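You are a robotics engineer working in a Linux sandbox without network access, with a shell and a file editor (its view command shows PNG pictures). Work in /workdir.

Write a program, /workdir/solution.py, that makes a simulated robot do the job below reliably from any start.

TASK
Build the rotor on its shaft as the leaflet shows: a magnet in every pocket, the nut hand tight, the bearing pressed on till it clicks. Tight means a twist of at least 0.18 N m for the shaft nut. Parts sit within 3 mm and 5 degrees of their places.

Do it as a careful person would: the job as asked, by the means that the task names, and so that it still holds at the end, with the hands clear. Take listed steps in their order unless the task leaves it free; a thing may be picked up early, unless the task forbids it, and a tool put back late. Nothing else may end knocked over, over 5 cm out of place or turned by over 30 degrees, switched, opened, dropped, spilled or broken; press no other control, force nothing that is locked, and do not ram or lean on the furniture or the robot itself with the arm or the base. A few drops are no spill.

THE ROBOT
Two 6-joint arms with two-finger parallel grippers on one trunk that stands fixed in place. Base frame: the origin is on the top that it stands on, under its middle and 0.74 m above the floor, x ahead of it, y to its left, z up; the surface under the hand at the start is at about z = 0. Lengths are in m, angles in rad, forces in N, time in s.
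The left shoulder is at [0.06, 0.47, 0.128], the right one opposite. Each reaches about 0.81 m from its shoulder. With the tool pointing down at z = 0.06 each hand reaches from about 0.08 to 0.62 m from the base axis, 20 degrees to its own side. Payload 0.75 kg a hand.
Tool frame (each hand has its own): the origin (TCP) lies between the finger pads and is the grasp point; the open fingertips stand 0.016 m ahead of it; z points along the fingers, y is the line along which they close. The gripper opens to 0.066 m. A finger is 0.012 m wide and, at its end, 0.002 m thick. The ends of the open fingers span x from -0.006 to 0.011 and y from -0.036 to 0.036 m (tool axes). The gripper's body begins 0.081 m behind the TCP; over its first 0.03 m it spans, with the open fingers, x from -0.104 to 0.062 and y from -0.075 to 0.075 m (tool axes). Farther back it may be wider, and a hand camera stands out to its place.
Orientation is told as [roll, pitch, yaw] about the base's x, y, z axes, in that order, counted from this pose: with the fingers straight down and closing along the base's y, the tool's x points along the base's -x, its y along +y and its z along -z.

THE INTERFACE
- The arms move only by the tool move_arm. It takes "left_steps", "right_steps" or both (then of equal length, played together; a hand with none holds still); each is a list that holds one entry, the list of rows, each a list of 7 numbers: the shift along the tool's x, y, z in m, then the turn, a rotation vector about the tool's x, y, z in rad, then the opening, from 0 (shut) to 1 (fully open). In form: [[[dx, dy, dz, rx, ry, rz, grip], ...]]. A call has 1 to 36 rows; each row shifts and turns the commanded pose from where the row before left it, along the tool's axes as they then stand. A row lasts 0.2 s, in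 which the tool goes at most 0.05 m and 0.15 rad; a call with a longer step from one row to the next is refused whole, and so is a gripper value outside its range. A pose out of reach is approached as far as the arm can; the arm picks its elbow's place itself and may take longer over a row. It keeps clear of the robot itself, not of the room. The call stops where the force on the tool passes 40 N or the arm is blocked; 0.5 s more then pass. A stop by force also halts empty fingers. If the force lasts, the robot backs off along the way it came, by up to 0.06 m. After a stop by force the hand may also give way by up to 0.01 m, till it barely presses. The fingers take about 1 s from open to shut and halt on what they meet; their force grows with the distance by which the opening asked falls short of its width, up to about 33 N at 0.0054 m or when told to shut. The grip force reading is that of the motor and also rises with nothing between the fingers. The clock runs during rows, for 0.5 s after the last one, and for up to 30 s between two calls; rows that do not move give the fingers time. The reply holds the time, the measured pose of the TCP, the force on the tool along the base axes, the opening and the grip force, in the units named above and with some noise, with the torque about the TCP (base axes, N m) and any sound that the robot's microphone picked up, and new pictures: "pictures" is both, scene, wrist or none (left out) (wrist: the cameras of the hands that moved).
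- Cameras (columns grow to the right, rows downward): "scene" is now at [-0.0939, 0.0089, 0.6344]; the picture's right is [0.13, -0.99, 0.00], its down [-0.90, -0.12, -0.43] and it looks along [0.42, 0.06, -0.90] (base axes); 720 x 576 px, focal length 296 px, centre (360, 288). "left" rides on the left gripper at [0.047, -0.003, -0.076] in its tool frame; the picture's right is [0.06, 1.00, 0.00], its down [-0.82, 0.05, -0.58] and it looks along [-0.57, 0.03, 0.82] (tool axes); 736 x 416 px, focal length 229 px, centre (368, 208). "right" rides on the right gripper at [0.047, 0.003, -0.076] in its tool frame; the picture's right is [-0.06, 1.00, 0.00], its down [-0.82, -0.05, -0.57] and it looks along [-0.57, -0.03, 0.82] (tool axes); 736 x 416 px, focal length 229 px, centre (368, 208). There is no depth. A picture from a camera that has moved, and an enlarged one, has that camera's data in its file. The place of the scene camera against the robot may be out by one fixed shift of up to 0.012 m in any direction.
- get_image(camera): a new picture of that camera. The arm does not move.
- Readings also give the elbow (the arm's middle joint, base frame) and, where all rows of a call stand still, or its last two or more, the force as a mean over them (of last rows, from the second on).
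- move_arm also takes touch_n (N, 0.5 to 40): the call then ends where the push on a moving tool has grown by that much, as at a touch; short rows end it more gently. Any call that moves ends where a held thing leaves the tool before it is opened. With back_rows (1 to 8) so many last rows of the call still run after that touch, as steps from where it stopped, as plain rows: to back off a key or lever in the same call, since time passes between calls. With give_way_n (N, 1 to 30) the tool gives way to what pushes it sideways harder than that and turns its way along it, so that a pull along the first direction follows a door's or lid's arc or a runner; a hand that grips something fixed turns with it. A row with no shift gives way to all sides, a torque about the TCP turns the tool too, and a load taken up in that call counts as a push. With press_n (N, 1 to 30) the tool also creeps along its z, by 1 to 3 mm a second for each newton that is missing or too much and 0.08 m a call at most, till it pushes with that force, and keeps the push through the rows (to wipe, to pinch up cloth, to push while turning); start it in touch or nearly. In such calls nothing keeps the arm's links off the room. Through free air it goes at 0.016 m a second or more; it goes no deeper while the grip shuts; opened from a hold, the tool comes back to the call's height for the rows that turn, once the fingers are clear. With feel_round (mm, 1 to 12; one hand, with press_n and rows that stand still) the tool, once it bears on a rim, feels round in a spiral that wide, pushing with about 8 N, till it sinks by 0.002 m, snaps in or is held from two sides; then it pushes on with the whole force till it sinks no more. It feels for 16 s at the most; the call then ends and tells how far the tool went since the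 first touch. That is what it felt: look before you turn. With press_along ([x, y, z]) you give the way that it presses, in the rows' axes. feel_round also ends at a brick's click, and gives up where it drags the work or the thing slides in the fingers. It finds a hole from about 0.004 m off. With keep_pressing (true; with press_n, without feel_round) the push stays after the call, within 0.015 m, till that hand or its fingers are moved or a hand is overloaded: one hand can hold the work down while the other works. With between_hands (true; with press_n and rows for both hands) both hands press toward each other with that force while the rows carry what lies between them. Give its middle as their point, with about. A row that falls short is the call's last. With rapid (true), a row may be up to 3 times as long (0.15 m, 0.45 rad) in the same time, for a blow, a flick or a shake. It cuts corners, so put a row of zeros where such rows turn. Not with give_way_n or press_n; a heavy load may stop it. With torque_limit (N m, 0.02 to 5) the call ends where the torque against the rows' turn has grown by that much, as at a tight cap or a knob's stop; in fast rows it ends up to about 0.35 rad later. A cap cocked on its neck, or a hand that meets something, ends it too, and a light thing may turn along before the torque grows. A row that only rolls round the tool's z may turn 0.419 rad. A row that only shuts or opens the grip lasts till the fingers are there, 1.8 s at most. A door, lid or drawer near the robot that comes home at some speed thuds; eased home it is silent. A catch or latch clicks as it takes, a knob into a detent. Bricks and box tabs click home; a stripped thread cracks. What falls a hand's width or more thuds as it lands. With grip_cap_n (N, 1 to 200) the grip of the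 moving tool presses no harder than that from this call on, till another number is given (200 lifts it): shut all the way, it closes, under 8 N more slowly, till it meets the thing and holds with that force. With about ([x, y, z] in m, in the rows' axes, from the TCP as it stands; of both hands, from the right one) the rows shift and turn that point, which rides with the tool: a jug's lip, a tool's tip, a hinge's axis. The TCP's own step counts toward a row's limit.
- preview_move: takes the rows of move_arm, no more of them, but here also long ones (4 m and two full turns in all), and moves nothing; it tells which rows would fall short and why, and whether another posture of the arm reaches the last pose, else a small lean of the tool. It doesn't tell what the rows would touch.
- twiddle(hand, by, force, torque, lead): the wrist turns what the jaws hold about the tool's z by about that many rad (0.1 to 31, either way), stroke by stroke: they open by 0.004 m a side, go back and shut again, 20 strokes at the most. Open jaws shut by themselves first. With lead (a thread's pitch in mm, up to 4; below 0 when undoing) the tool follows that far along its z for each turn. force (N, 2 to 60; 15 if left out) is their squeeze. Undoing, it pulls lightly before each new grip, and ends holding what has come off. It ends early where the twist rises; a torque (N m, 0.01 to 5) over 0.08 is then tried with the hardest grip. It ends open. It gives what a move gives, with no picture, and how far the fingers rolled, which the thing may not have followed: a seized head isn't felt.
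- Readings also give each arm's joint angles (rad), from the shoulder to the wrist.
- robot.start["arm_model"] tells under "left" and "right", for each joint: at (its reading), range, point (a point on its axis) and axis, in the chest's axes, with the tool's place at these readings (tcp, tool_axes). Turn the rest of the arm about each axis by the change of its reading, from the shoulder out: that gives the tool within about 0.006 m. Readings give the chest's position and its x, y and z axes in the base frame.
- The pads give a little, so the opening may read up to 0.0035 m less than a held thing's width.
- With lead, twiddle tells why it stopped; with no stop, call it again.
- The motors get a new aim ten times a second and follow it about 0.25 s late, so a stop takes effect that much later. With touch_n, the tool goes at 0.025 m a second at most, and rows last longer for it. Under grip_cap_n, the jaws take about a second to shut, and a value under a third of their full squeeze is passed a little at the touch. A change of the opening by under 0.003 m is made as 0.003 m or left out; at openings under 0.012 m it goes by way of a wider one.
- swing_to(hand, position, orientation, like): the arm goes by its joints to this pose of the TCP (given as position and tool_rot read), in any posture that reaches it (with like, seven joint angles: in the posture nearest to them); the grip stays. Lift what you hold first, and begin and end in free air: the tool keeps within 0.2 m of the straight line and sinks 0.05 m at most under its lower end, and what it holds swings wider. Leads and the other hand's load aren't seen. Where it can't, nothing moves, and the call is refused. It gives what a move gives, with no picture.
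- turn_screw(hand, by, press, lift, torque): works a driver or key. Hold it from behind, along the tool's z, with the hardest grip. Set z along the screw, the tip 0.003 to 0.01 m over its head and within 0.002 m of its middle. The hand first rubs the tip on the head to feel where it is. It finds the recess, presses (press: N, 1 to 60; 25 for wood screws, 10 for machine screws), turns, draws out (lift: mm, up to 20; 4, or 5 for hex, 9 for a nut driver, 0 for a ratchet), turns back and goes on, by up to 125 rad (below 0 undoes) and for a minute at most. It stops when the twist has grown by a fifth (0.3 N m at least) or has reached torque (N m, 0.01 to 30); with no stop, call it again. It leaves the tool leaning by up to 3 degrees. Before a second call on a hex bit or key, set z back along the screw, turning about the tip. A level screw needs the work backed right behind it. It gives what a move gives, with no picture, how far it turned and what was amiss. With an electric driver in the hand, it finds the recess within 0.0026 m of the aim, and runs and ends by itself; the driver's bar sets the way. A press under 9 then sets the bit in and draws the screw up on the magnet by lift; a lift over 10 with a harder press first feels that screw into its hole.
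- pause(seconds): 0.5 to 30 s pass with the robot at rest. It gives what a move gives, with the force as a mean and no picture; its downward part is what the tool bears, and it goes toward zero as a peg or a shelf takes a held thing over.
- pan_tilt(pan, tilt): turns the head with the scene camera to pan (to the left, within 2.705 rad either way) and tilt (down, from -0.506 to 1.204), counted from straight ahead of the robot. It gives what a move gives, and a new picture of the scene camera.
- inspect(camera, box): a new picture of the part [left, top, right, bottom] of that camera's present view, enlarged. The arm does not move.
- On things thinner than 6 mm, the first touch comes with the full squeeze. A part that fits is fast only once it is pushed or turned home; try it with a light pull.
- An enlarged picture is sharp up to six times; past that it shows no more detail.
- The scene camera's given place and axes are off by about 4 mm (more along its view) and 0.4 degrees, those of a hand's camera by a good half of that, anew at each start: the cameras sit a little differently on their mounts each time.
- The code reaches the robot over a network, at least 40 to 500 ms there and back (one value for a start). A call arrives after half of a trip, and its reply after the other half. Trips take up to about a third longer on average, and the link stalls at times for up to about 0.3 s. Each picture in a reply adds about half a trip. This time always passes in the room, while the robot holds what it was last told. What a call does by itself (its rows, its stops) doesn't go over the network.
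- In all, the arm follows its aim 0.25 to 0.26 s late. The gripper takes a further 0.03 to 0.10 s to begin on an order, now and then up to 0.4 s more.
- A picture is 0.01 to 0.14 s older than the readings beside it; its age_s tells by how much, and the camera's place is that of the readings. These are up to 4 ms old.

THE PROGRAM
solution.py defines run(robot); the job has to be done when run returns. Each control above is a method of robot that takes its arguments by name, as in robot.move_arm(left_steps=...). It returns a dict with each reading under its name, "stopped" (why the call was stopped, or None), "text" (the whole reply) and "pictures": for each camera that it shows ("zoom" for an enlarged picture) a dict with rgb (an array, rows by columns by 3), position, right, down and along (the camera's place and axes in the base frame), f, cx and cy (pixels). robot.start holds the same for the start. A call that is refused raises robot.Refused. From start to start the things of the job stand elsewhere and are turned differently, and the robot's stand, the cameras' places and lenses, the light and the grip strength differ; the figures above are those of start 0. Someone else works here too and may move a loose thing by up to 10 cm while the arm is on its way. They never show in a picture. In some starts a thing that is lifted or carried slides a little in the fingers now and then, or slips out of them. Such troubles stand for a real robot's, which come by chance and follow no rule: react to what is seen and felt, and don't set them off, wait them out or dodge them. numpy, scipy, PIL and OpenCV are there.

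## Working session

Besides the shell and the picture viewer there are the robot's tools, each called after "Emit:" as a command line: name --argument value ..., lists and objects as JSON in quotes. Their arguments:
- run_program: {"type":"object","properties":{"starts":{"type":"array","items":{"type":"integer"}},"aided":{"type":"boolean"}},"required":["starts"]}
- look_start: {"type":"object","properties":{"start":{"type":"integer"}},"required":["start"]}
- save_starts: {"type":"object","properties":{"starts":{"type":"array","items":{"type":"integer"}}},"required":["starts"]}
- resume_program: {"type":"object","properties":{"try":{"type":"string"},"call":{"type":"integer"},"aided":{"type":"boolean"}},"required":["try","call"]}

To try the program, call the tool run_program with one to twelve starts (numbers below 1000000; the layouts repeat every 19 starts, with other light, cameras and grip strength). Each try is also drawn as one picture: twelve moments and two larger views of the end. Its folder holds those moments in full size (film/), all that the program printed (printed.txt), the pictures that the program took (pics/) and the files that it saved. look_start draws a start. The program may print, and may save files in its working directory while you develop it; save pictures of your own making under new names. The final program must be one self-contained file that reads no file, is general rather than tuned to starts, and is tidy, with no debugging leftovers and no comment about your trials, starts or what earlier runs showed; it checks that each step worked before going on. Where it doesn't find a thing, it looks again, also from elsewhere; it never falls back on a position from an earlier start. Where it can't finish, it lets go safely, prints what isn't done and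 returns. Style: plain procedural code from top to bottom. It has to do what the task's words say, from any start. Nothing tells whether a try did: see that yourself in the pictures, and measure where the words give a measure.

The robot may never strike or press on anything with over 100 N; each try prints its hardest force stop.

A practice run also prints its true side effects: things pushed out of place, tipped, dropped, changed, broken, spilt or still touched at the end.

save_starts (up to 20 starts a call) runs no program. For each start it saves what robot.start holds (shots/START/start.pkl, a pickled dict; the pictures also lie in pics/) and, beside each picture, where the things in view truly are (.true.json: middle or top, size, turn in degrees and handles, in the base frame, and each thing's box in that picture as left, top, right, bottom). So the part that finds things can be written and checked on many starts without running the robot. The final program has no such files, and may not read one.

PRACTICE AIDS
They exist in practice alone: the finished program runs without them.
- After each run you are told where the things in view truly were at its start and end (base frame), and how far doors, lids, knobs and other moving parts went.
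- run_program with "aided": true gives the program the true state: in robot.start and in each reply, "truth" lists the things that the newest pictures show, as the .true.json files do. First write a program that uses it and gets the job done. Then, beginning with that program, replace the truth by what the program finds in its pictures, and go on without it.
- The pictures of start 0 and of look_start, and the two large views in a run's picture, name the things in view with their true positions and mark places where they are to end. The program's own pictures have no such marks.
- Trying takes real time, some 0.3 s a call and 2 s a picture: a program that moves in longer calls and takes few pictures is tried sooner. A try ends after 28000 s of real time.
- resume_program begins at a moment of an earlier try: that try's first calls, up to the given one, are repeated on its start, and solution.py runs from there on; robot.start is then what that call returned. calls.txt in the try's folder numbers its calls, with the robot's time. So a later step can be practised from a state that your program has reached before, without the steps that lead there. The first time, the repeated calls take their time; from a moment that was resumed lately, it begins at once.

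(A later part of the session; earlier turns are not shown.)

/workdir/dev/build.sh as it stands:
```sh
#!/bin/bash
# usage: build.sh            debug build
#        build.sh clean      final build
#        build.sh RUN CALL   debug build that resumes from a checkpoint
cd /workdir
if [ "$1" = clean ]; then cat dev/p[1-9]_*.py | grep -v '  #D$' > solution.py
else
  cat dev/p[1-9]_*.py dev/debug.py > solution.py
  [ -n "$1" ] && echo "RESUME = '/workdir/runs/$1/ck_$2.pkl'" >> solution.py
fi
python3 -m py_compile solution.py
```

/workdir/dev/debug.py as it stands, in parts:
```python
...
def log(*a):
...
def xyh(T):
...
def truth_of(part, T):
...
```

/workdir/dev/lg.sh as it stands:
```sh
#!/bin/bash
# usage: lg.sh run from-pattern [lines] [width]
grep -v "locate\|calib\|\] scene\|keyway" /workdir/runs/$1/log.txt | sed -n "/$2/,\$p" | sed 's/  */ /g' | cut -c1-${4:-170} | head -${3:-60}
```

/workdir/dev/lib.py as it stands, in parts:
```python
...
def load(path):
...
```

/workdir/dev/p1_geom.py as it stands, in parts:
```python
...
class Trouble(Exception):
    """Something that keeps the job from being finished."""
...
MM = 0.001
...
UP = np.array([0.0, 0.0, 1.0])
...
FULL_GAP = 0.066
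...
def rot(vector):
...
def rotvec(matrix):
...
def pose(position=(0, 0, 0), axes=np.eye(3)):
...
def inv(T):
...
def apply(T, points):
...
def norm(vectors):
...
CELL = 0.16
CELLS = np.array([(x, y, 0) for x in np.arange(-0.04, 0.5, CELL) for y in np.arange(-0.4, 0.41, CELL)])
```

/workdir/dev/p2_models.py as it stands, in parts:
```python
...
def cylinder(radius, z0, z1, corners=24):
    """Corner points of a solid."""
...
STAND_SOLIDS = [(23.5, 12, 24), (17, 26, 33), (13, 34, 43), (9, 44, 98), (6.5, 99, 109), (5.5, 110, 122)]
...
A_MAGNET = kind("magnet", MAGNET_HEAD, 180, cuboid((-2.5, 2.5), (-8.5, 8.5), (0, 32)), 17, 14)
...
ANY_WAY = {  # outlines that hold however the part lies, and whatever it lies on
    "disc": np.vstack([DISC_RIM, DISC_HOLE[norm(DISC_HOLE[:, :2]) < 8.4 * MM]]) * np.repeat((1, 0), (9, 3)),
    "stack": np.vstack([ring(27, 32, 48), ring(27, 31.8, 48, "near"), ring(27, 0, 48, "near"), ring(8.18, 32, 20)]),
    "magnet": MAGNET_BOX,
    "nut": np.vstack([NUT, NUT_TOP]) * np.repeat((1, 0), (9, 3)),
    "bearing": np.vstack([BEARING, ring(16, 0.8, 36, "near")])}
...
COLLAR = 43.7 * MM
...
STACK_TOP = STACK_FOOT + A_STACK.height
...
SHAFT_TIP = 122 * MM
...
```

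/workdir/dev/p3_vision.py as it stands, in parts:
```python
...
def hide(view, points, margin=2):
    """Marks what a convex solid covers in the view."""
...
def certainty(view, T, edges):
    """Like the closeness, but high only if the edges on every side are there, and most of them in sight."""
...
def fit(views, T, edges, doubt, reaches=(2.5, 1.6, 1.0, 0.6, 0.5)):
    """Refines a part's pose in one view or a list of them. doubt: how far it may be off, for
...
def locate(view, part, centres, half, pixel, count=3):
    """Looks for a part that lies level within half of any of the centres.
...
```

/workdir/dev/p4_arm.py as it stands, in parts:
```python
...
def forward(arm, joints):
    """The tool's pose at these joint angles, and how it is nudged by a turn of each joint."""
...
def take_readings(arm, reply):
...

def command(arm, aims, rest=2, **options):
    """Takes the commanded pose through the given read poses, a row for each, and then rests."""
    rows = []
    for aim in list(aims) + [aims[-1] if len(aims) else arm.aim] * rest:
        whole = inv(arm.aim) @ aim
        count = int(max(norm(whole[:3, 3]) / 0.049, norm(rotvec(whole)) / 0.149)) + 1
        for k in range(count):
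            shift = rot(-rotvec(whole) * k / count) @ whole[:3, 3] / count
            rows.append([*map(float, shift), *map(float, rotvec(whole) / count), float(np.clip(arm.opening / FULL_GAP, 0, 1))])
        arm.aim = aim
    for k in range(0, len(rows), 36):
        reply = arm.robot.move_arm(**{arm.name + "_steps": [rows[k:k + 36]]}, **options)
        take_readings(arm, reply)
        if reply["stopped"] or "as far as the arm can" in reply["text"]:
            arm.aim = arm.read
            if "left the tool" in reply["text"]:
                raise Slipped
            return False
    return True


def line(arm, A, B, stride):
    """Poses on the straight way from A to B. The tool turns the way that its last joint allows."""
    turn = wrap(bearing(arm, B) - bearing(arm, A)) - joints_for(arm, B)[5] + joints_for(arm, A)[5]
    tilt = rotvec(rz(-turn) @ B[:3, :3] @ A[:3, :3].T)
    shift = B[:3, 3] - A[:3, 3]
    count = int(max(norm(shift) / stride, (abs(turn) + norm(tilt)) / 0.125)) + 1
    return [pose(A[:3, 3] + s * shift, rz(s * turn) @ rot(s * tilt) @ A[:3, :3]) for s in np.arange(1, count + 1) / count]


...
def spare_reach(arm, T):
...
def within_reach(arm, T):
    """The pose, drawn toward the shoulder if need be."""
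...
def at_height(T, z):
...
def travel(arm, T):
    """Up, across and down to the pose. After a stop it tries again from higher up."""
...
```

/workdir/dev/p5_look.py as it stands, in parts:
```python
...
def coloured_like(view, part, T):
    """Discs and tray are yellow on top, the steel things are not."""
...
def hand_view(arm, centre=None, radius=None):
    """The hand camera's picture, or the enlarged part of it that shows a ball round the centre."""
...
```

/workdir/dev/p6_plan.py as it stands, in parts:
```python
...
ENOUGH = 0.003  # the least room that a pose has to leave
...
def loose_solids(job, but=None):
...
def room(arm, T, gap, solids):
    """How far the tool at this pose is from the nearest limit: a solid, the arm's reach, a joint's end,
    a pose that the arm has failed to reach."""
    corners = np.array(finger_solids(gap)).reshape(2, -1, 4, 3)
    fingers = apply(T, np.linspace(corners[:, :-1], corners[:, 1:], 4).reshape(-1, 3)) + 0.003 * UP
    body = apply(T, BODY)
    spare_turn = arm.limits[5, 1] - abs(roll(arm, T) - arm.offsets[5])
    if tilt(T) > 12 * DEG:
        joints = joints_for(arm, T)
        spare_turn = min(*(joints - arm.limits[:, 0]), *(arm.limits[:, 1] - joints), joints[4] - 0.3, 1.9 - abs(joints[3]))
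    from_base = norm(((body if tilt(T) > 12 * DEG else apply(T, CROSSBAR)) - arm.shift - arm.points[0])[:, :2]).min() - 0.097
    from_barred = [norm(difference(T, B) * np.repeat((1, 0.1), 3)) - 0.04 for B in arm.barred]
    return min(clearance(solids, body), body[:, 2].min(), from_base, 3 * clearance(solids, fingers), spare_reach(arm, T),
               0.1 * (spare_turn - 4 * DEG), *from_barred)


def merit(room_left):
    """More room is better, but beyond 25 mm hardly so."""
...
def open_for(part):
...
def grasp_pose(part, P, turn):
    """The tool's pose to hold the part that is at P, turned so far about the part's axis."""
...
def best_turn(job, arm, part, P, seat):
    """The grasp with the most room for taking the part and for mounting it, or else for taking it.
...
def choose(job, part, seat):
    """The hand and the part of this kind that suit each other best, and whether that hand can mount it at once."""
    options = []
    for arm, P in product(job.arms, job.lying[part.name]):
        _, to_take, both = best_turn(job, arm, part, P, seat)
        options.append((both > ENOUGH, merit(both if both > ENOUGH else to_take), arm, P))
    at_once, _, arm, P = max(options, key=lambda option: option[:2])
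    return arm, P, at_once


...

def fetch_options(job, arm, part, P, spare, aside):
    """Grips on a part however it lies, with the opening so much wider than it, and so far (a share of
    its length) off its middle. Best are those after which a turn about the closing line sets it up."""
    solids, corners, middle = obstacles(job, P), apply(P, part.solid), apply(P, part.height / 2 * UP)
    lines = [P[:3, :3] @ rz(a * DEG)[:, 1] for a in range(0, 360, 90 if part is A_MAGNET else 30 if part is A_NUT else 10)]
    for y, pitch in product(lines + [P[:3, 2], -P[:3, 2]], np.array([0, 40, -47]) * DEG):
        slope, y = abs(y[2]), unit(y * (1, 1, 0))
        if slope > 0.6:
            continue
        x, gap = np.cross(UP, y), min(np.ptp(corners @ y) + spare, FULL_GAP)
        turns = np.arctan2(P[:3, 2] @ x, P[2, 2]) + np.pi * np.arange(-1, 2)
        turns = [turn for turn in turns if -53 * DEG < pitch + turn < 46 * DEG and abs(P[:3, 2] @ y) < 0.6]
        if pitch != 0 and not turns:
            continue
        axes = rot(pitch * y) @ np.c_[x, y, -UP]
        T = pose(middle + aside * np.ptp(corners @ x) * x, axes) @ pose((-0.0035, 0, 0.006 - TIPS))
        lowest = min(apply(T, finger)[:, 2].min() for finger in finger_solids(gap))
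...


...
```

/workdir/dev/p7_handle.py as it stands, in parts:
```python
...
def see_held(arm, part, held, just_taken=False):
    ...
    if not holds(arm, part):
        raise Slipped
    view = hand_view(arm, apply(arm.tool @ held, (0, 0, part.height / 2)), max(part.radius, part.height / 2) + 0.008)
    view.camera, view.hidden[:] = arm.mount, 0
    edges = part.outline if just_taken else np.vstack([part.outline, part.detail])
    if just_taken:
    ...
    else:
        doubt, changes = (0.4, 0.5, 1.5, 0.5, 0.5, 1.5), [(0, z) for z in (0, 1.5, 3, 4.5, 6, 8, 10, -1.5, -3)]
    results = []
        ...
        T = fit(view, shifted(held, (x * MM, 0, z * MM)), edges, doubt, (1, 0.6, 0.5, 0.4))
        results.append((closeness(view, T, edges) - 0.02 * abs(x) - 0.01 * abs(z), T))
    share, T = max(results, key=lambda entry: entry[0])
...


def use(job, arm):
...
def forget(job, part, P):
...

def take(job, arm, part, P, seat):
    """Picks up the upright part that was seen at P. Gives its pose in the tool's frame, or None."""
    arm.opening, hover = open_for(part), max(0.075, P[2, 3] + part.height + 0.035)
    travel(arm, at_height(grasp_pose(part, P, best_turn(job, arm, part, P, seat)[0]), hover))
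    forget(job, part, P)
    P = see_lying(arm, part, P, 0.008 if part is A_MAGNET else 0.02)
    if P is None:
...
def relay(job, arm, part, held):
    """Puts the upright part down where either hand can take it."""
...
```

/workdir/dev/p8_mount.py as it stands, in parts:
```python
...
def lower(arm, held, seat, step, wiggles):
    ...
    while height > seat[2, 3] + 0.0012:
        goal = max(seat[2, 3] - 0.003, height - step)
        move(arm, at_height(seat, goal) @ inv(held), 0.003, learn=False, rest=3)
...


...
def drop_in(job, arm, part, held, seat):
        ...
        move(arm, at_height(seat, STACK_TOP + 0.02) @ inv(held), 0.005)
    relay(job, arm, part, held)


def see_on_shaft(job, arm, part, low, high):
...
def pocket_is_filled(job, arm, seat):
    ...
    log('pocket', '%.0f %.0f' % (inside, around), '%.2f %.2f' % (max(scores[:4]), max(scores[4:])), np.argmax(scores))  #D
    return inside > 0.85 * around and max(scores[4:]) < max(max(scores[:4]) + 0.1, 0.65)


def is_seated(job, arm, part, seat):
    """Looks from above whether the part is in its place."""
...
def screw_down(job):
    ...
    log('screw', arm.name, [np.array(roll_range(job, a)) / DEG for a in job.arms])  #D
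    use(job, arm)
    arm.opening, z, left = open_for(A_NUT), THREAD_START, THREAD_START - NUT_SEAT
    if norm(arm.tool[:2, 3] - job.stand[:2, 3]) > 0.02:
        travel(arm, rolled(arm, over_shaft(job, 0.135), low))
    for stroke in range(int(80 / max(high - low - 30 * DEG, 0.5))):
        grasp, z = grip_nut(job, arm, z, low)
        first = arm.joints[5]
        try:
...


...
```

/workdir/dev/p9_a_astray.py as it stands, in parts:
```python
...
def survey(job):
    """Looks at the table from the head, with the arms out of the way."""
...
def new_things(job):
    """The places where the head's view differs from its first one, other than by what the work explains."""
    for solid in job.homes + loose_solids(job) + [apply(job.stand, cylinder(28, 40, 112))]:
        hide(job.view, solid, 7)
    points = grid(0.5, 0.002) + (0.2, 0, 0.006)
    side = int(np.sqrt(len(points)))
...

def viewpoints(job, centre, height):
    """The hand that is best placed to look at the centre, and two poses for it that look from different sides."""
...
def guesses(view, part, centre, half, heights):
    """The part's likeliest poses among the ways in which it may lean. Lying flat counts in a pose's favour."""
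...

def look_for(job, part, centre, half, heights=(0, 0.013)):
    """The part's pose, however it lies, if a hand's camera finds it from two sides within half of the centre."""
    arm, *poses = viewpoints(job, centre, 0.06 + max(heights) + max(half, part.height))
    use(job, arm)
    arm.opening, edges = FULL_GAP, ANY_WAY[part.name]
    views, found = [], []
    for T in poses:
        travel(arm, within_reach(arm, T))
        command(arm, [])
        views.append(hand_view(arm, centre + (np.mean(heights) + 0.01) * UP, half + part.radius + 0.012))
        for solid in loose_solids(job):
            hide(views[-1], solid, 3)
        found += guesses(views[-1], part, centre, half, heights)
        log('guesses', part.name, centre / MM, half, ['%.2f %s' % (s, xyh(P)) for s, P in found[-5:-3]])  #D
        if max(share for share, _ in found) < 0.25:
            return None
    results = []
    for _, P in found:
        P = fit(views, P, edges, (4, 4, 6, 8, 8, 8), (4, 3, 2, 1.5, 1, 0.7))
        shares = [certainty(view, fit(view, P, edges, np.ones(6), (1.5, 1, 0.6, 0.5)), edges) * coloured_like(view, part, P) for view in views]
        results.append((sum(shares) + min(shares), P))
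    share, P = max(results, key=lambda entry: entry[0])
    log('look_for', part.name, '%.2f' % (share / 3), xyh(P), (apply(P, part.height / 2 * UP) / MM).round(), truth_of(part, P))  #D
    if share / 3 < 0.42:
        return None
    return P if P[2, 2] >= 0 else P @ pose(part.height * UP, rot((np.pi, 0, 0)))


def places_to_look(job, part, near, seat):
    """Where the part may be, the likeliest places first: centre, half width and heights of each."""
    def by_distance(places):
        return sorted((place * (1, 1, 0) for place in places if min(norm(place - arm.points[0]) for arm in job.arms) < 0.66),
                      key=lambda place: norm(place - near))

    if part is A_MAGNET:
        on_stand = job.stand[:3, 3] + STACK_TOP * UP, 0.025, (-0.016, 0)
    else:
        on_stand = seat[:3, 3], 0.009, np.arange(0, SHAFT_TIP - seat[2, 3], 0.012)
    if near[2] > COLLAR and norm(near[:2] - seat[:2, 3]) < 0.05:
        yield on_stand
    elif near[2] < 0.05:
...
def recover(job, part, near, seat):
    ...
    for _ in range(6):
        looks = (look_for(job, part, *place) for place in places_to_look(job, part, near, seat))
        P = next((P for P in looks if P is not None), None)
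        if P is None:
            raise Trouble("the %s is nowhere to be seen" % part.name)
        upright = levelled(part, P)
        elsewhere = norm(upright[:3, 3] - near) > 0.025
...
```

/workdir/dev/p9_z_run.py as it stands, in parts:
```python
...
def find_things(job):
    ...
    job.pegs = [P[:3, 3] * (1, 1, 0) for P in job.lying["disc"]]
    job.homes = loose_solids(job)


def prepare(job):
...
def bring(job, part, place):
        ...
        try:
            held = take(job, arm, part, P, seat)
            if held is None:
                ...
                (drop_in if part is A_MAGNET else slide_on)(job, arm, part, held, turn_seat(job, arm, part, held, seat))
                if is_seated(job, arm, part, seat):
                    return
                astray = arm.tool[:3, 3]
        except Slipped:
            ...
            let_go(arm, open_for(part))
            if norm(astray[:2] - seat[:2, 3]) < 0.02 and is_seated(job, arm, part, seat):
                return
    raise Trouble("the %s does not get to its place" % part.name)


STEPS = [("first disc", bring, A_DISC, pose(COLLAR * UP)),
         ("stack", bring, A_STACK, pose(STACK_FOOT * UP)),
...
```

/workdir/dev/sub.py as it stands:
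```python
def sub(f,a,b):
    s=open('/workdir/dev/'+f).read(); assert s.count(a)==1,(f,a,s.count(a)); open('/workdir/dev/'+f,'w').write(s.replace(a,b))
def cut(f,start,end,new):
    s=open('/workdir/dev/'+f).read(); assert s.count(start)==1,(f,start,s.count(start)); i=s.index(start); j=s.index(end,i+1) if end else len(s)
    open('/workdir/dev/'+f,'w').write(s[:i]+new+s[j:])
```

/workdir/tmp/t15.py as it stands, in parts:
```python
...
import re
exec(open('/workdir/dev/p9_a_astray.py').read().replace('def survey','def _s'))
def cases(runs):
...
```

```bash
cd /workdir; dev/lg.sh 028_start1 "^\[ 4[4-9]" 46 150 | grep -v "glide" | cut -c1-140; echo; dev/lg.sh 028_start16 "^\[ 9[0-9]" 50 150 | grep -v glide | cut -c1-140 | head -22; grep "^\[36[89]\|^\[56[01]\|^\[40[5]" runs/028_start12/log.txt | cut -c1-330
```

```text
[ 45 77s] held disc 0.74 0.89 [ 0. -0. -0.1 0. 0. -0.1] in hand [ 3.51 0.02 15.82] at [ 242. 8.8 138.2 -179.8 0.3] TRUE [253 1 143] -90.0
[ 57 93s] over z 114.9 [-1. 1.6 -1.9 0.3 0.1 -0. ] F [0.7, -2.09, -0.85] gap 53.1
[ 58 95s] lower 93.1 z 112.4 [-0. -0.8 3.5 -0.4 -0.2 0.2] F [-0.72, 0.85, 2.89] gap 53.1
[ 59 96s] lower 90.6 z 112.3 [-0.1 -0.8 5.9 -0.4 -0.2 0.3] F [-2.52, 5.83, 5.28] gap 53.1
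[ 60 102s] wiggled z 113.0 [-0.5 -1.4 5.7 -0.4 -0.2 0.1] F [-0.6, 1.17, 1.58] gap 53.1
[ 61 104s] lower 91.2 z 109.3 [-0. -0.6 2.3 -0.4 -0.2 0.2] F [-0.18, 0.54, 0.77] gap 53.1
[ 62 106s] lower 87.5 z 106.6 [-0.1 -0.4 3.3 -0.5 -0.2 0.2] F [-0.42, 0.76, 0.82] gap 53.1
[ 63 108s] lower 84.8 z 103.8 [-0.2 -0.4 3.2 -0.5 -0.2 0.2] F [0.25, 0.23, 0.45] gap 53.1
[ 64 110s] lower 82.0 z 102.1 [-0.2 -0.3 4.2 -0.6 -0.3 0.2] F [-0.34, 0.72, 3.92] gap 53.1
[ 65 116s] wiggled z 101.8 [-0.6 -0.5 4.8 -0.4 -0. 0.3] F [-1.62, 4.03, 9.92] gap 53.1
[ 66 118s] lower 80.0 z 99.9 [-0.4 -0.2 4.1 -0.4 -0. -0.2] F [-1.37, 1.24, 0.83] gap 53.1
[ 67 124s] wiggled z 98.5 [-0.9 -0.4 3.6 -0.1 -0.1 0.2] F [-0.7, 0.66, -1.63] gap 53.1
[ 68 125s] lower 76.7 z 93.4 [-0.4 -0.2 0.9 -0.4 0.1 0. ] F [-0.85, 1.61, -0.54] gap 53.1
[ 69 127s] lower 71.6 z 89.6 [-0.3 -0.2 2.2 -0.3 0.1 -0.2] F [-1.37, 2.19, -0.7] gap 53.1
[ 70 129s] lower 67.8 z 85.5 [-0.5 -0.2 1.9 -0.1 -0. 0.2] F [-0.96, 2.22, -0.91] gap 53.1
[ 71 131s] lower 63.7 z 81.2 [-0.4 -0.2 1.7 -0.4 -0. 0.3] F [-0.76, 0.6, 0.02] gap 53.1
[ 72 133s] lower 59.4 z 76.8 [-0.6 -0.1 1.6 -0.2 -0.1 0.3] F [-0.83, 1.95, -0.91] gap 53.1
[ 73 135s] lower 55.0 z 74.1 [-0.4 -0.3 3.3 -0.2 -0.1 0.3] F [-1.87, 3.46, 1.73] gap 53.1
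[ 74 137s] lower 52.3 z 72.4 [-0.7 -0.5 4.3 -0.2 -0.1 0.3] F [-1.57, 3.12, 1.1] gap 53.1
[ 75 142s] wiggled z 70.4 [-0.5 -0. 3. -0.3 -0.1 0.3] F [-0.16, -0.47, 0.0] gap 53.1
[ 76 144s] lower 48.6 z 67.7 [-0.3 -0.2 3.3 -0.2 -0.1 0.3] F [-1.83, 3.02, 1.57] gap 53.1
[ 77 146s] lower 45.8 z 62.7 [-0.6 0.1 1. -0.2 -0.1 0.3] F [-0.45, 1.17, -0.46] gap 53.1
[ 78 148s] lower 40.8 z 58.9 [-0.6 -0.1 2.2 -0.2 -0.1 0.3] F [-1.46, 2.68, 3.85] gap 53.1
[ 78 148s] reached 43.0
[ 82 154s] on shaft disc 0.92 1.00 [239.7 7.5 42.1 179.7 0.1] TRUE [250 0 47] -89.0
[ 82 154s] ===== stack checkpoint 82
[ 87 169s] lying stack 0.97 [363.6 -86.1 -2.7 44.8 0. ] TRUE [375 -94 16] 15.0
[ 93 178s] lying stack 0.99 [363.1 -86.4 -2.6 44.8 0.1] TRUE [375 -94 16] 15.0
[ 98 185s] settled z 25.7 [-0. -0.5 0. 0.2 -0.1 -0.2] F [0.1, 0.28, 0.91] gap 65.9
[ 99 187s] shut z 25.5 [-0.1 -0.5 -0.2 0.2 -0.1 -0.2] F [-0.61, -0.43, 4.64] gap 53.6
[100 187s] held stack 0.93 0.99 [-0.2 -0. 0.1 0.1 -0.1 -0. ] in hand [ 3.61 -0.03 28.22] at [363.1 -86.7 -2.7 -75.1 0.3] TRUE [375 -94 16] 1
[105 196s] held stack 0.88 0.96 [ 0.1 -0. 0. 0. 0. 0. ] in hand [ 3.68 -0.03 28.24] at [241.1 7.5 138.6 179.5 0.4] TRUE [251 0 156] -90.0 ti

[ 94 145s] held stack 0.12 0.21 [-0.3 0. -2.8 0. 0.1 -0.7] in hand [ 3.28 0.08 24.95] at [ 160. -11.2 142.6 -179.3 0.4] TRUE [148 1 140] -91
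[106 160s] over z 128.3 [ 1.2 0.1 -0.5 -0. -0. -0.4] F [1.55, 0.9, -2.2] gap 53.5
[107 162s] lower 94.5 z 121.3 [ 1. 0.3 -1. -0.1 -0.1 -0. ] F [2.01, 0.91, -1.91] gap 53.5
[108 164s] lower 87.5 z 116.9 [ 1.1 0.3 1.6 -0.1 -0.2 0.2] F [2.34, 0.94, -0.82] gap 53.5
[109 166s] lower 83.1 z 111.9 [ 1.4 0.3 1. -0.2 -0.3 0.1] F [1.79, 1.82, -0.19] gap 53.5
[110 167s] lower 78.1 z 107.0 [ 1.5 0.3 1.1 -0.2 -0.3 0.1] F [2.24, 1.31, -0.67] gap 53.5
[111 169s] lower 73.2 z 102.1 [ 1.5 0.5 1.1 -0.2 -0.2 -0.1] F [2.48, 1.14, -1.12] gap 53.5
[112 171s] lower 68.3 z 96.4 [ 1.7 0.6 0.3 -0.1 -0.3 0.1] F [2.02, 1.97, -1.03] gap 53.5
[113 173s] lower 62.6 z 93.9 [ 1.8 0.5 3.5 -0.3 -0.4 0. ] F [2.14, 2.66, 7.8] gap 53.5
[114 175s] lower 60.1 z 93.7 [ 2. 0.4 5.8 -0.4 -0.3 -0.1] F [1.76, 3.57, 10.28] gap 53.5
[115 180s] wiggled z 93.6 [ 1.7 0.4 4.9 -0.3 -0.2 0.4] F [0.41, -0.83, 5.4] gap 53.5
[116 182s] lower 59.8 z 93.6 [ 1.7 0.4 6. -0.3 -0.2 0.2] F [1.12, 4.54, 11.12] gap 53.5
[117 188s] wiggled z 93.6 [ 1.9 0.3 5. -0.3 -0. 0.4] F [0.28, 1.09, 5.12] gap 53.5
[118 190s] lower 59.8 z 93.6 [ 1.9 0.3 6. -0.5 -0.2 0.2] F [1.03, 5.6, 9.55] gap 53.5
[119 196s] wiggled z 92.8 [ 1.7 0.5 4.2 -0.5 -0.3 -0. ] F [1.54, 2.62, 6.86] gap 53.5
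[120 198s] lower 59.0 z 92.8 [ 1.8 0.4 6. -0.5 -0.3 -0.2] F [0.14, 8.5, 8.08] gap 53.5
[121 204s] wiggled z 92.3 [ 1.9 0.3 4.5 -0.1 -0.1 0.5] F [1.46, 3.73, 7.96] gap 53.5
[122 205s] lower 58.5 z 92.3 [ 1.9 0.5 6. -0.3 -0.2 0.2] F [1.26, 3.14, 10.93] gap 53.5
[122 205s] reached 64.5
[126 210s] on shaft stack 0.85 0.99 [160.8 -11.7 49.2 179.1 0.4] TRUE [150 0 66] -91.0
[126 210s] ===== magnet 1 checkpoint 126
[131 222s] lying magnet 1.00 [ 132.7 -151.9 4.4 0.1 0.1] TRUE [ 122 -140 20] -90.0
[368   547s]    >> move_arm ["right hand out of reach, approached as far as the arm can: row 15 (row 15: the arm would meet the robot's body; short by 0.019 m and 0.052 rad)"]
[369   548s]    >> move_arm ["right hand out of reach, approached as far as the arm can: row 1 (row 1: the arm would meet the robot's body; short by 0.022 m and 0.017 rad)"]
[405   626s]    >> move_arm ['left hand out of reach, approached as far as the arm can: row 25 (row 25: joint 5 at its end (1 is at the shoulder); short by 0.006 m and 0.052 rad)']
[561   962s]    >> move_arm ['stopped in row 1 (left hand): the force on the tool passed its limit at 40 N (the readings are from after the stop); the commanded pose is now the measured one']
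```

```bash
cd /workdir; dev/lg.sh 028_start12 "^\[53[0-9]" 14 170; python3 - <<'E'
import pickle,numpy as np
np.set_printoptions(precision=1,suppress=True,linewidth=200)
M=pickle.load(open('/workdir/runs/028_start12/meta.pkl','rb'))
for d in M['drives']:
    if 552<=d['n']<=564: print(d['n'],d['arm'],d['rows'],d['w'],(d['J']@(d['aim']-d['q1']))[:3]*1000,round(d['gap']*1000,1))
E
sed -n '560,563p' runs/028_start12/calls.txt | cut -c1-300
```

```text
[530 889s] gripped z 107.1 [-0.3 -0.2 -0.5 -0.1 0.1 0.2] F [0.38, -3.68, -0.03] gap 23.0
[531 894s] turned 177 twist 0.02 z 106.8 [ 2.1 1.1 -0.2 0.6 -0.1 0.1] F [0.97, -8.7, -7.38] gap 23.0
[531 894s] stroke 9 z 88.2 left 1.6
[534 897s] on shaft nut 0.92 0.95 [ 106.1 9.8 88.3 -152. 0.2] TRUE [100 0 94] 148.0
[538 908s] gripped z 107.3 [0.2 0.1 0.3 0. 0. 0.1] F [0.19, -4.07, 0.26] gap 23.0
[539 916s] turned 114 twist 0.03 z 107.1 [ 1. 1.2 0.6 0.2 -0. -0.1] F [1.26, -8.46, 2.14] gap 23.0
[540 921s] turned 72 twist 0.04 z 106.5 [ 1.7 0.8 0.3 0.2 -0.1 0.1] F [1.29, -3.58, -0.16] gap 23.0
[540 921s] stroke 10 z 87.5 left 0.9
[543 924s] on shaft nut 0.97 1.00 [ 106.2 9.7 87.6 -158. 0.2] TRUE [100 0 93] -38.0
[551 940s] gripped z 106.2 [ 0.9 0.4 -0.1 0.4 0.2 0.1] F [0.43, -2.13, -0.42] gap 23.0
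[552 947s] turned 114 twist 0.06 z 105.7 [ 1. 0.6 -0.1 0.2 0.1 -0.1] F [1.86, -10.39, -5.32] gap 23.0
[553 951s] >> move_arm ['stopped in row 12 (left hand): the torque grew by the amount asked; the commanded pose is now the measured one']
[553 951s] turned 38 twist -0.05 z 105.5 [ 1.1 0.6 -0. 0.1 0.1 27.6] F [0.2, 0.4, 0.6] gap 23.0
[554 953s] tighten j6 41.7 0.14 0.0233
552 left 33 [  1.9 -10.4  -5.3  -0.    0.    0.1] [ -3.1   0.3 -14.2] 23.0
553 left 19 [ 0.2  0.4  0.6 -0.1 -0.  -0.1] [0. 0. 0.] 23.0
554 left 1 [-0.4 10.5 20.3  0.3  0.   0.1] [ -3.   -1.  -18.5] 23.3
555 left 1 [-0.5  8.8 20.3  0.  -0.   0.2] [ -3.3   1.8 -23.1] 23.3
556 left 1 [-0.1  4.1 16.1  0.2 -0.   0.2] [ -3.1   1.5 -16.4] 23.3
557 left 1 [-0.2  3.7 16.   0.   0.   0.2] [ -3.1   1.5 -16.4] 23.3
558 left 1 [-0.1  3.4 16.1  0.1  0.   0.3] [ -3.1   1.5 -16.4] 23.3
559 left 1 [-0.1  3.4 16.   0.   0.   0.3] [ -3.1   1.5 -16.4] 23.3
560 left 1 [ 0.1  5.9 19.2  0.2 -0.1  0. ] [ -1.5   1.7 -19. ] 23.3
562 left 1 [ 0.2  3.5 19.5  0.4  0.   0.1] [ -3.5   2.5 -18.9] 36.7
564 left 5 [-0.2 -0.2 -1.4 -0.1 -0.1  0. ] [-0.8 -1.6 10.1] 36.2
560 961.2 s move_arm
561 962.2 s move_arm
562 963.5 s move_arm
563 964.8 s move_arm
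```

```bash
cd /workdir; python3 - <<'E'
import pickle,numpy as np
np.set_printoptions(precision=1,suppress=True,linewidth=200)
for run in ('028_start12','028_start2'):
  M=pickle.load(open('/workdir/runs/%s/meta.pkl'%run,'rb')); last={}
  print(run)
  for d in M['drives']:
    if d['n']-last.get(d['arm'],-99)>(60 if not 360<d['n']<450 or run[-2:]!='12' else 12):
        last[d['arm']]=d['n']; print(d['n'],d['arm'],'mean',d['lag'].mean(0)*1000,'half',np.diff(d['lag'],axis=0)[0]*500, (d['J']@d['lag'].mean(0))[:3]*1000)
E
```

```text
028_start12
1 left mean [0. 0. 0. 0. 0. 0.] half [ 3. 10.  5.  3.  4.  4.] [0. 0. 0.]
2 right mean [0. 0. 0. 0. 0. 0.] half [ 3. 10.  5.  3.  4.  4.] [0. 0. 0.]
62 left mean [ -2.7 -14.1   0.1  18.8  -5.   10.4] half [2.9 6.8 4.2 1.1 2.3 3.4] [-2.3 -1.4  6.6]
116 right mean [ 4.9 -0.9 -5.4  4.2 -2.7  3.6] half [ 0.9 14.2 10.2  0.9  5.9  9.8] [-2.3  2.   1.9]
177 right mean [ -2.2 -14.3  -9.1  18.6   1.3  -3.8] half [ 2.  10.6  9.4  1.1  5.5  1.2] [-2.4  2.4  9.2]
238 right mean [  0.   -1.8 -13.   16.5   7.9  -3.9] half [4.6 7.  8.  3.4 2.6 6.4] [-1.6  4.2  3.5]
299 right mean [  2.5   0.7 -14.7  16.3   5.4  -5.6] half [ 1.1  7.1 10.   0.9  4.9  2.8] [-1.8  5.1  3.4]
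331 left mean [ -5.5 -11.3  -3.5  10.4  -1.1   7.5] half [ 3.5 18.4  8.7  0.9  5.8  3.7] [-0.2 -0.6  4.7]
361 left mean [ -2.1 -16.8 -12.6  19.2   4.6   7. ] half [ 4.1 12.4  6.4  1.6  2.4  3.3] [-2.5 -3.3 11.5]
368 right mean [  8.   -3.2 -16.4   3.6   9.9  10.4] half [ 0.9 12.2  4.2  0.9  2.7  1.2] [-4.5  1.1  6.4]
375 left mean [  0.5  -8.2 -10.4  12.3   5.6   5.1] half [ 2.9 17.1  5.4  4.7  2.9  4.2] [-2.8 -0.7  5.7]
388 left mean [-1.7 -9.7 -6.8 21.   8.  11.2] half [ 2.3  9.7 10.6  3.6  1.2  5.8] [-0.8 -4.6  6.9]
401 left mean [  2.7 -10.   -6.1  18.   11.    5.2] half [ 3.  10.7  6.2  1.9  1.2  3.8] [-2.6 -4.2  6.7]
414 left mean [ -1.  -17.8   6.8   5.    0.8  -4.3] half [ 4.6 13.  12.5  7.5  8.5  5. ] [-0.4 -0.3  6.7]
427 left mean [-0.9 22.1 -8.5 -4.1  3.9 -2.7] half [ 4.2 16.2  5.6  3.1  7.1  5.7] [ 1.   0.6 -7.5]
440 left mean [-4.7 15.8 -3.4  7.1 -3.1 12.4] half [ 2.6 13.2  5.2  2.   3.1  5.6] [ 0.9 -1.4 -6.5]
501 left mean [ -2.5  21.9   9.1   7.5 -16.8   9.6] half [ 3.7 13.8  5.6  2.   3.4  6.8] [ -0.3  -0.6 -13. ]
562 left mean [ -0.9  29.1  18.9   8.6 -20.   10. ] half [ 2.7 14.2  6.1  2.5 10.   6.6] [ -1.4   1.8 -19.1]
567 right mean [  5.8  -4.7 -19.9  -9.2   8.    8.3] half [ 1.9 11.5  5.8  0.9  3.5  2.1] [2.1 2.5 7.3]
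028_start2
1 left mean [0. 0. 0. 0. 0. 0.] half [ 3. 10.  5.  3.  4.  4.] [0. 0. 0.]
2 right mean [0. 0. 0. 0. 0. 0.] half [ 3. 10.  5.  3.  4.  4.] [0. 0. 0.]
63 left mean [  8.  -11.   -4.6  -4.4   4.9  -5.2] half [0.9 5.9 8.7 7.5 5.2 9. ] [-1.1  0.   4.1]
124 left mean [-0.7 -9.9  0.1  0.6 -5.  -2.2] half [ 2.7  9.4 12.3  3.3  4.3  7.8] [ 0.4 -0.8  3.7]
187 left mean [ 1.1  0.9 -1.9  0.2  3.5  5.8] half [0.9 7.  6.2 5.5 4.3 3. ] [-0.3 -0.1  0.4]
248 left mean [  2.1 -12.2   9.2  10.7  -3.5   0.9] half [2.9 9.3 5.3 3.  4.1 6.2] [-3.2  0.4  3.6]
310 left mean [ -1.1 -11.9   3.    6.8  -3.4   1.6] half [3.  9.6 8.2 2.2 3.1 4.2] [-1.   0.4  3.8]
371 left mean [ 3.9 -9.1  3.3  9.2 -1.2  0.2] half [ 3.3 11.1  2.2  1.9  1.6  3.9] [-3.3 -0.2  2.4]
394 right mean [ 8.   1.5 -8.9 -5.6  1.4 11.3] half [0.9 7.7 3.2 7.5 1.2 1.2] [-1.   2.4  2.1]
432 left mean [  1.4 -15.6   0.8  11.9  -0.7   1. ] half [ 0.9 10.2 11.1  1.7  7.9  3.5] [-3.1 -1.5  8.4]
471 right mean [ 8.   1.  -8.9 -8.1 -1.9 12.3] half [0.9 8.1 3.6 0.9 1.9 1.2] [-0.2  3.   2.3]
498 left mean [-5.2 -3.9 -2.7 -0.5  0.9  7.1] half [ 6.  10.   7.   5.4  1.9  6.3] [2.7 1.  2.9]
559 left mean [ 3.1 -8.1 -4.5 11.2  5.4 -5.6] half [ 3.1 13.9 10.   3.6  3.9 10. ] [-3.2 -0.9  4.3]
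583 right mean [  7.9   1.2 -11.8  -6.7   2.2  14.2] half [ 0.9  7.9 11.2  5.2  7.6  1.2] [-0.2  2.8  3.2]
644 right mean [-0.3  0.2 -5.5 -2.3  3.1  3.2] half [2.1 7.3 8.8 1.8 5.1 5.8] [1.  0.8 1.4]
655 left mean [  3.8 -14.7   0.3  -0.2   4.5  -4.4] half [ 1.2 10.7  7.3  5.2  3.6  4. ] [-2.4  0.8  7.8]
716 left mean [  8.  -12.3  14.6   6.4  -9.2  -4.7] half [5.  9.5 5.2 0.9 2.  5.1] [-4.7  1.3  0.6]
777 left mean [  8.    1.1  36.2   8.7 -20.  -11.4] half [ 7.5 15.6  8.3  0.9 10.   6.5] [ -6.3   6.1 -10.5]
838 left mean [-1.2 -3.8 -5.3  0.5  3.4 15. ] half [ 3.7 11.8  6.3  4.3  1.6  6.6] [ 0.5 -0.4  3. ]
```

```bash
cd /workdir; cat > solution.py <<'E'
def run(robot):
    r = robot.move_arm(left_steps=[[[0, 0, 0.01, 0, 0, 0, 1]] * 2 + [[0] * 6 + [1]] * 2])
    out = []
    for dz, roll, n in [(0.00004, 0, 10), (0.00004, 0.1, 10), (0.0001, 0.1, 4), (0.00014, 0.1, 4), (0.0003, 0.1, 2), (0.00004, 0.04, 10)]:
        z = r["left_position"][2]
        for k in range(n):
            rows = [[0, 0, dz, 0, 0, roll * (1 if (i < 9 or i >= 27) else -1), 1] for i in range(36)]
            r = robot.move_arm(left_steps=[rows])
        out.append("%g/%g: asked %.1f got %.1f" % (dz, roll, dz * 36 * n * 1000, (z - r["left_position"][2]) * 1000))
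    print("; ".join(out))
    print(robot.preview_move(left_steps=[[[0, 0, 0.0, 0, 0, 0, 1]]])["text"][:400])
E
```

```text
(no output)
```

Emit:
run_program --starts '[0]' --aided true

```text
start 0: the program ran to its end; ended at 325 s after 42 calls; force stops 0; side effects: none; picture: runs/029_start0/film.png
truly, at the start (base frame, m): lamination stack middle [0.351, 0.041, 0.016], turned 68.0 degrees; brass end disc middle [0.215, 0.142, 0.017], turned -120.0 degrees; brass end disc middle [0.215, 0.238, 0.017], turned -40.0 degrees; magnet blank middle [0.222, -0.14, 0.02], turned -90.0 degrees; magnet blank middle [0.222, -0.19, 0.02], turned -90.0 degrees; magnet blank middle [0.222, -0.24, 0.02], turned -90.0 degrees; magnet blank middle [0.278, -0.14, 0.02], turned -90.0 degrees; magnet blank middle [0.278, -0.19, 0.02], turned -90.0 degrees; magnet blank middle [0.278, -0.24, 0.02], turned -90.0 degrees; shaft nut middle [0.348, -0.096, 0.005], turned 174.0 degrees; rotor bearing middle [0.109, -0.245, 0.005], turned -10.0 degrees; clipboard middle [0.515, 0.46, 0.009], turned -95.0 degrees; rotor leaflet middle [0.521, 0.073, 0.133], turned -95.0 degrees
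truly, at the end (base frame, m): lamination stack middle [0.351, 0.041, 0.016], turned 68.0 degrees; brass end disc middle [0.215, 0.142, 0.017], turned -120.0 degrees; brass end disc middle [0.215, 0.238, 0.017], turned -40.0 degrees; magnet blank middle [0.222, -0.14, 0.02], turned -90.0 degrees; magnet blank middle [0.222, -0.19, 0.02], turned -90.0 degrees; magnet blank middle [0.222, -0.24, 0.02], turned -90.0 degrees; magnet blank middle [0.278, -0.14, 0.02], turned -90.0 degrees; magnet blank middle [0.278, -0.19, 0.02], turned -90.0 degrees; magnet blank middle [0.278, -0.24, 0.02], turned -90.0 degrees; shaft nut middle [0.348, -0.096, 0.005], turned 174.0 degrees; rotor bearing middle [0.109, -0.245, 0.005], turned -10.0 degrees; clipboard middle [0.515, 0.46, 0.009], turned -95.0 degrees; rotor leaflet middle [0.521, 0.073, 0.133], turned -95.0 degrees
4e-05/0: asked 14.4 got -1.4; 4e-05/0.1: asked 14.4 got 0.1; 0.0001/0.1: asked 14.4 got 14.3; 0.00014/0.1: asked 20.2 got 12.8; 0.0003/0.1: asked 21.6 got 19.6; 4e-05/0.04: asked 14.4 got 3.8
every row is in reach
```

```bash
cd /workdir; python3 - <<'E'
exec(open('/workdir/dev/sub.py').read())
cut('p4_arm.py','def command','def line','''def command(arm, aims, rest=2, **options):
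    """Takes the commanded pose through the given read poses, a row for each, and then rests.
    Rows are rounded as the robot takes them, so that the commanded pose stays known."""
    steps = []
    for aim in aims:
        whole = inv(arm.aim) @ aim
        for left in range(int(max(norm(whole[:3, 3]) / 0.049, norm(rotvec(whole)) / 0.147)) + 1, 0, -1):
            whole = inv(arm.aim) @ aim
            steps.append(np.r_[np.round(whole[:3, 3] / left, 4), np.round(rotvec(whole) / left, 3)])
            arm.aim = arm.aim @ pose(steps[-1][:3], rot(steps[-1][3:]))
    rows = [[*map(float, step), float(np.clip(arm.opening / FULL_GAP, 0, 1))] for step in steps + [np.zeros(6)] * rest]
    for k in range(0, len(rows), 36):
        reply = arm.robot.move_arm(**{arm.name + "_steps": [rows[k:k + 36]]}, **options)
        take_readings(arm, reply)
        if reply["stopped"]:
            arm.aim = arm.read
            if "left the tool" in reply["text"]:
                raise Slipped
            return False
        if "as far as the arm can" in reply["text"]:
            arm.aim = forward(arm, arm.joints + arm.lag.mean(0))[0]
            return False
    return True


''')
sub('p8_mount.py','goal = max(seat[2, 3] - 0.003, height - step)','goal = max(min(seat[2, 3] - 0.0005, height - 0.003), height - step)')
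sub('p7_handle.py','[(0, z) for z in (0, 1.5, 3, 4.5, 6, 8, 10, -1.5, -3)]','[(0, z) for z in np.arange(-3, max(10, (part.height - part.tips) / MM), 1.5)]')
sub('p7_handle.py','- 0.02 * abs(x) - 0.01 * abs(z), T))','- 0.02 * abs(x) - 0.01 * min(abs(z), 8), T))')
sub('p7_handle.py','''max(part.radius, part.height / 2) + 0.008)
    view.camera, view.hidden''','''max(part.radius, part.height / 2) + 0.01)
    view.camera, view.hidden''')
sub('p6_plan.py','np.repeat((1, 0.1), 3)','np.repeat((1, 0.05), 3)')
sub('p6_plan.py','''        options.append((both > ENOUGH, merit(both if both > ENOUGH else to_take), arm, P))''','''        ease = min(0.12, *(spare_reach(arm, grasp_pose(part, Q, 0)) for Q in (P, seat)))
        options.append((both > ENOUGH, merit(both if both > ENOUGH else to_take) + 0.03 * ease, arm, P))''')
sub('p6_plan.py','''        if pitch != 0 and not turns:
            continue
''','')
sub('p7_handle.py','''def take(job, arm, part, P, seat):
    """Picks up the upright part that was seen at P. Gives its pose in the tool's frame, or None."""
    arm.opening, hover = open_for(part), max(0.075, P[2, 3] + part.height + 0.035)
    travel(arm, at_height(grasp_pose(part, P, best_turn(job, arm, part, P, seat)[0]), hover))
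    forget(job, part, P)
''','''def go_over(job, arm, part, P, seat):
    """Takes the open hand over the part. Tells whether the arm gets there."""
    grasp = grasp_pose(part, P, best_turn(job, arm, part, P, seat)[0])
    over = at_height(grasp, max(0.075, P[2, 3] + part.height + 0.035))
    arm.opening = open_for(part)
    travel(arm, over)
    if "as far as the arm can" in arm.reply["text"] and norm(arm.tool[:3, 3] - over[:3, 3]) > 0.008:
        arm.barred.append(grasp)
        return False
    return True


def take(job, arm, part, P, seat):
    """Picks up the upright part under the hand, that was seen at P. Gives its pose in the tool's frame, or None."""
    hover = arm.tool[2, 3]
    forget(job, part, P)
''')
sub('p9_z_run.py','''        use(job, arm)
        try:
            held = take(job, arm, part, P, seat)
''','''        use(job, arm)
        astray = None
        if not go_over(job, arm, part, P, seat):
            continue
        try:
            held = take(job, arm, part, P, seat)
''')
sub('p9_z_run.py','''                relay(job, arm, part, held)
                astray = None
''','''                relay(job, arm, part, held)
''')
# what is mounted is kept, to be hidden in the search
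sub('p9_z_run.py','''                if is_seated(job, arm, part, seat):
                    return
''','''                if is_seated(job, arm, part, seat):
                    break
''')
sub('p9_z_run.py','''and is_seated(job, arm, part, seat):
                return
    raise Trouble("the %s does not get to its place" % part.name)
''','''and is_seated(job, arm, part, seat):
                break
    else:
        raise Trouble("the %s does not get to its place" % part.name)
    job.built.append(apply(seat, part.solid))
''')
sub('p9_z_run.py','''    job.homes = loose_solids(job)
''','''    job.homes = loose_solids(job)
    job.built = [apply(job.stand, cylinder(*size)) for size in STAND_SOLIDS]
''')
sub('p9_a_astray.py','''    for solid in job.homes + loose_solids(job) + [apply(job.stand, cylinder(28, 40, 112))]:
        hide(job.view, solid, 7)
''','''    for solid in job.homes + loose_solids(job) + job.built:
        hide(job.view, solid, 7)
''')
cut('p9_a_astray.py','def look_for','def fetch','''def look_for(job, part, centre, half, heights=(0, 0.013)):
    """Looks from two sides for the part, however it lies, within half of the centre. Gives a certainty and its pose."""
    arm, *poses = viewpoints(job, centre, 0.06 + max(heights) + max(half, part.height))
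    use(job, arm)
    arm.opening, edges = FULL_GAP, ANY_WAY[part.name]
    views, found = [], []
    for T in poses:
        travel(arm, within_reach(arm, T))
        command(arm, [])
        views.append(hand_view(arm, centre + (np.mean(heights) + 0.01) * UP, half + part.radius + 0.012))
        for solid in loose_solids(job) + job.built * int(centre[2] == 0):
            hide(views[-1], solid, 3)
        found += guesses(views[-1], part, centre, half, heights)
        log('guesses', part.name, centre / MM, half, ['%.2f %s' % (s, xyh(P)) for s, P in found[-5:-3]])  #D
        if max(share for share, _ in found) < 0.25:
            return 0, None
    results = []
    for _, P in found:
        P = fit(views, P, edges, (4, 4, 6, 8, 8, 8), (4, 3, 2, 1.5, 1, 0.7))
        shares = [certainty(view, fit(view, P, edges, np.ones(6), (1.5, 1, 0.6, 0.5)), edges) * coloured_like(view, part, P) for view in views]
        results.append(((sum(shares) + min(shares)) / 3, P))
    share, P = max(results, key=lambda entry: entry[0])
    log('look_for', part.name, '%.2f' % share, xyh(P), (apply(P, part.height / 2 * UP) / MM).round(), truth_of(part, P))  #D
    return share, P if P[2, 2] >= 0 else P @ pose(part.height * UP, rot((np.pi, 0, 0)))


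def places_to_look(job, part, near, seat):
    """Where the part may be, the likeliest places first: centre, half width and heights of each."""
    def by_distance(places):
        return sorted((place * (1, 1, 0) for place in places if min(norm(place - arm.points[0]) for arm in job.arms) < 0.66),
                      key=lambda place: norm(place - near))

    if part is A_MAGNET:
        on_stand = job.stand[:3, 3] + STACK_TOP * UP, 0.025, (-0.016, 0)
    else:
        on_stand = seat[:3, 3], 0.009, np.arange(0, SHAFT_TIP - seat[2, 3], 0.012)
    if near[2] > COLLAR and norm(near[:2] - seat[:2, 3]) < 0.05:
        yield on_stand
    elif near[2] < 0.05:
        yield near * (1, 1, 0), 0.025
    job.view = survey(job)
    for solid in loose_solids(job) + job.built:
        hide(job.view, solid)
    alike = [] if part is A_MAGNET else locate(job.view, part, CELLS, CELL / 2, 0.002)
    likely = [P[:3, 3] for share, P in alike if share > 0.7 and coloured_like(job.view, part, P)]
    changed = new_things(job)
    log('new things', np.round(np.array(by_distance(changed)) / MM).tolist(), 'near', near / MM, ['%.2f %s' % (s, xyh(P)[:2]) for s, P in alike])  #D
    seen = []
    for places in (likely, changed, [near], [P[:3, 3] for _, P in alike], [home.mean(0) for home in job.homes]):
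        for place in by_distance(places)[:6]:
            if all(norm(place - other) > 0.012 for other in seen):
                seen.append(place)
                yield place, 0.025
    yield on_stand
    for cell in by_distance(CELLS):
        yield cell, CELL / 2


def search(job, part, near, seat):
    """The pose of the part that was last near there. A doubtful sighting counts only if no better one turns up."""
    best = 0, None
    for looks, place in enumerate(places_to_look(job, part, near, seat)):
        best = max(best, look_for(job, part, *place), key=lambda sighting: sighting[0])
        if best[0] > max(0.42, 0.56 - 0.03 * looks):
            return best[1]
    raise Trouble("the %s is nowhere to be seen" % part.name)


''')
sub('p9_a_astray.py','''        looks = (look_for(job, part, *place) for place in places_to_look(job, part, near, seat))
        P = next((P for P in looks if P is not None), None)
        if P is None:
            raise Trouble("the %s is nowhere to be seen" % part.name)
''','''        P = search(job, part, near, seat)
''')
E
sed -i 's/                held = take(job, arm, part, P, seat)/                go_over(job, arm, part, P, seat); held = take(job, arm, part, P, seat)/' tmp/drop.py
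cat > dev/sum.sh <<'E'
#!/bin/bash
# one-line summaries of runs
for r in "$@"; do echo "--- $r"; grep "=====\|SLIP\|look_for\|\] fetch\|wiggled\|>> .*stopped\|>> .*reach\|TROUBLE\|\] pocket\|\] held" /workdir/runs/$r/log.txt | grep -v "left the tool\|torque grew" | python3 -c "
import sys,re
o=[]
for l in sys.stdin:
    l=re.sub(' +',' ',l.strip()); m=re.match(r'\[ ?(\d+) \d+s\] (.*)',l)
    if not m: continue
    n,t=m.groups()
    if t.startswith('====='): o.append('|'+n+' '+t.split()[1][:4])
    elif 'wiggled' in t: o.append('w')
    elif t.startswith('held'):
        w=t.split(); d=[float(x) for x in re.search(r'\[([^\]]*)\]',t).group(1).split()]
        if float(w[2])<0.45 or max(map(abs,d))>1.5: o.append('[%s held %s %s]'%(n,w[2],d))
    elif t.startswith('pocket'):
        w=t.split()
        if float(w[4])>0.55 or float(w[1])<0.95*float(w[2]): o.append('[%s %s]'%(n,t))
    elif 'reach' in t: o.append('R'+n)
    elif '40 N' in t: o.append('F'+n)
    elif t.startswith('look_for'): o.append('[%s look %s %s]'%(n,t.split()[2],re.sub(r'^.*?\] ','',t,1)))
    elif t.startswith('fetch'): o.append('[%s]'%t[:18])
    else: o.append('[%s %s]'%(n,t[:60]))
print(' '.join(o).replace('w w','ww').replace('w w','ww'))"; done
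E
chmod +x dev/sum.sh; dev/sum.sh 028_start{0,1,2,4,12,16}; dev/build.sh
```

```text
--- 028_start0
|30 firs |72 stac |121 magn w |157 magn [172 held 0.81 [0.5, 0.0, 0.6, 0.0, -0.0, -1.9]] [177 held 0.79 [-0.2, -0.0, 2.5, -0.1, 0.2, 1.3]] |193 magn w |248 magn |285 magn |320 magn |355 seco w |396 nut [417 held 0.91 [-0.4, -0.1, 2.7, 0.3, -0.2, 0.2]] |435 tigh |539 bear |576 pres
--- 028_start1
|28 firs wwww |82 stac w |135 magn ww |182 magn |216 magn w |256 magn w |290 magn w |330 magn |365 seco |405 nut |443 tigh |542 bear w |582 pres
--- 028_start2
|30 firs [47 SLIPPED [139.7 113.2 172.6 -17.5 179.5]] [71 look 0.70 [128. 187. 6.] TRUE [131 194 5] -100.0 tilt 5] [fetch left 0.044 [] |145 stac [165 SLIPPED [ 245.5 254.7 177.5 -104.7 179.7]] [186 look 0.79 [252. 254. 18.] TRUE [255 260 16] 137.0] [207 held 0.40 [-0.5, 0.2, 1.5, -0.5, 0.4, 2.7]] |232 magn |270 magn |309 magn [332 held 0.68 [-0.0, 0.0, 1.6, 0.0, 0.0, -0.1]] |345 magn w |391 magn w |468 magn |535 seco |580 nut [597 SLIPPED [ 179.8 -130.5 174.7 -4.6 179.7]] [624 look 0.87 [ 202. -327. 4.] TRUE [ 205 -320 5] 150.0 tilt 180] |685 tigh |788 bear [806 held 0.91 [-0.0, -0.0, 2.8, 0.2, 0.0, 0.0]] |819 pres
--- 028_start4
|30 firs |71 stac |124 magn w |159 magn w |196 magn |228 magn |260 magn |292 magn |323 seco |362 nut F395 |399 tigh |491 bear |530 pres
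--- 028_start12
|30 firs |73 stac |113 magn |145 magn w |190 magn |225 magn |261 magn w [293 pocket 248 186 0.68 0.65 2] |293 magn |328 seco |365 nut R368 R369 R371 R373 [383 look 0.91 [ 8. 124. 5.] TRUE [ 2 114 5] 83.0] [fetch left 0.046 [] R405 R416 R417 |447 tigh F561 |564 bear w |600 pres
--- 028_start16
|30 firs |73 stac [94 held 0.12 [-0.3, 0.0, -2.8, 0.0, 0.1, -0.7]] wwww |126 magn |160 magn [179 held 0.76 [-0.5, 0.0, 2.9, 0.1, 0.4, 0.1]] w |196 magn |228 magn |263 magn w [299 pocket 215 158 0.62 0.58 2] |299 magn w |334 seco |375 nut [390 SLIPPED [ 213.6 56.6 174. -122.2 179.7]] [411 look 0.44 [161. -25. 15.] TRUE [203 67 5] 176.0] [fetch left -0.038 ] [411 TROUBLE Trouble('the nut lies where no hand can grip it') Tr]<string>:18: DeprecationWarning: 'count' is passed as positional argument
<string>:18: DeprecationWarning: 'count' is passed as positional argument
<string>:18: DeprecationWarning: 'count' is passed as positional argument
```

```bash
cd /workdir; sed -i "s/re.sub(r'^.\*?\\\\\] ','',t,1)/re.sub(r'^.*?\\\\] ','',t,count=1)/" dev/sum.sh; python3 - <<'E'
exec(open('/workdir/dev/sub.py').read())
sub('p8_mount.py','max(max(scores[:4]) + 0.1, 0.65)','max(max(scores[:4]) + 0.2, 0.7)')
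E
dev/build.sh
```

```text
(no output)
```

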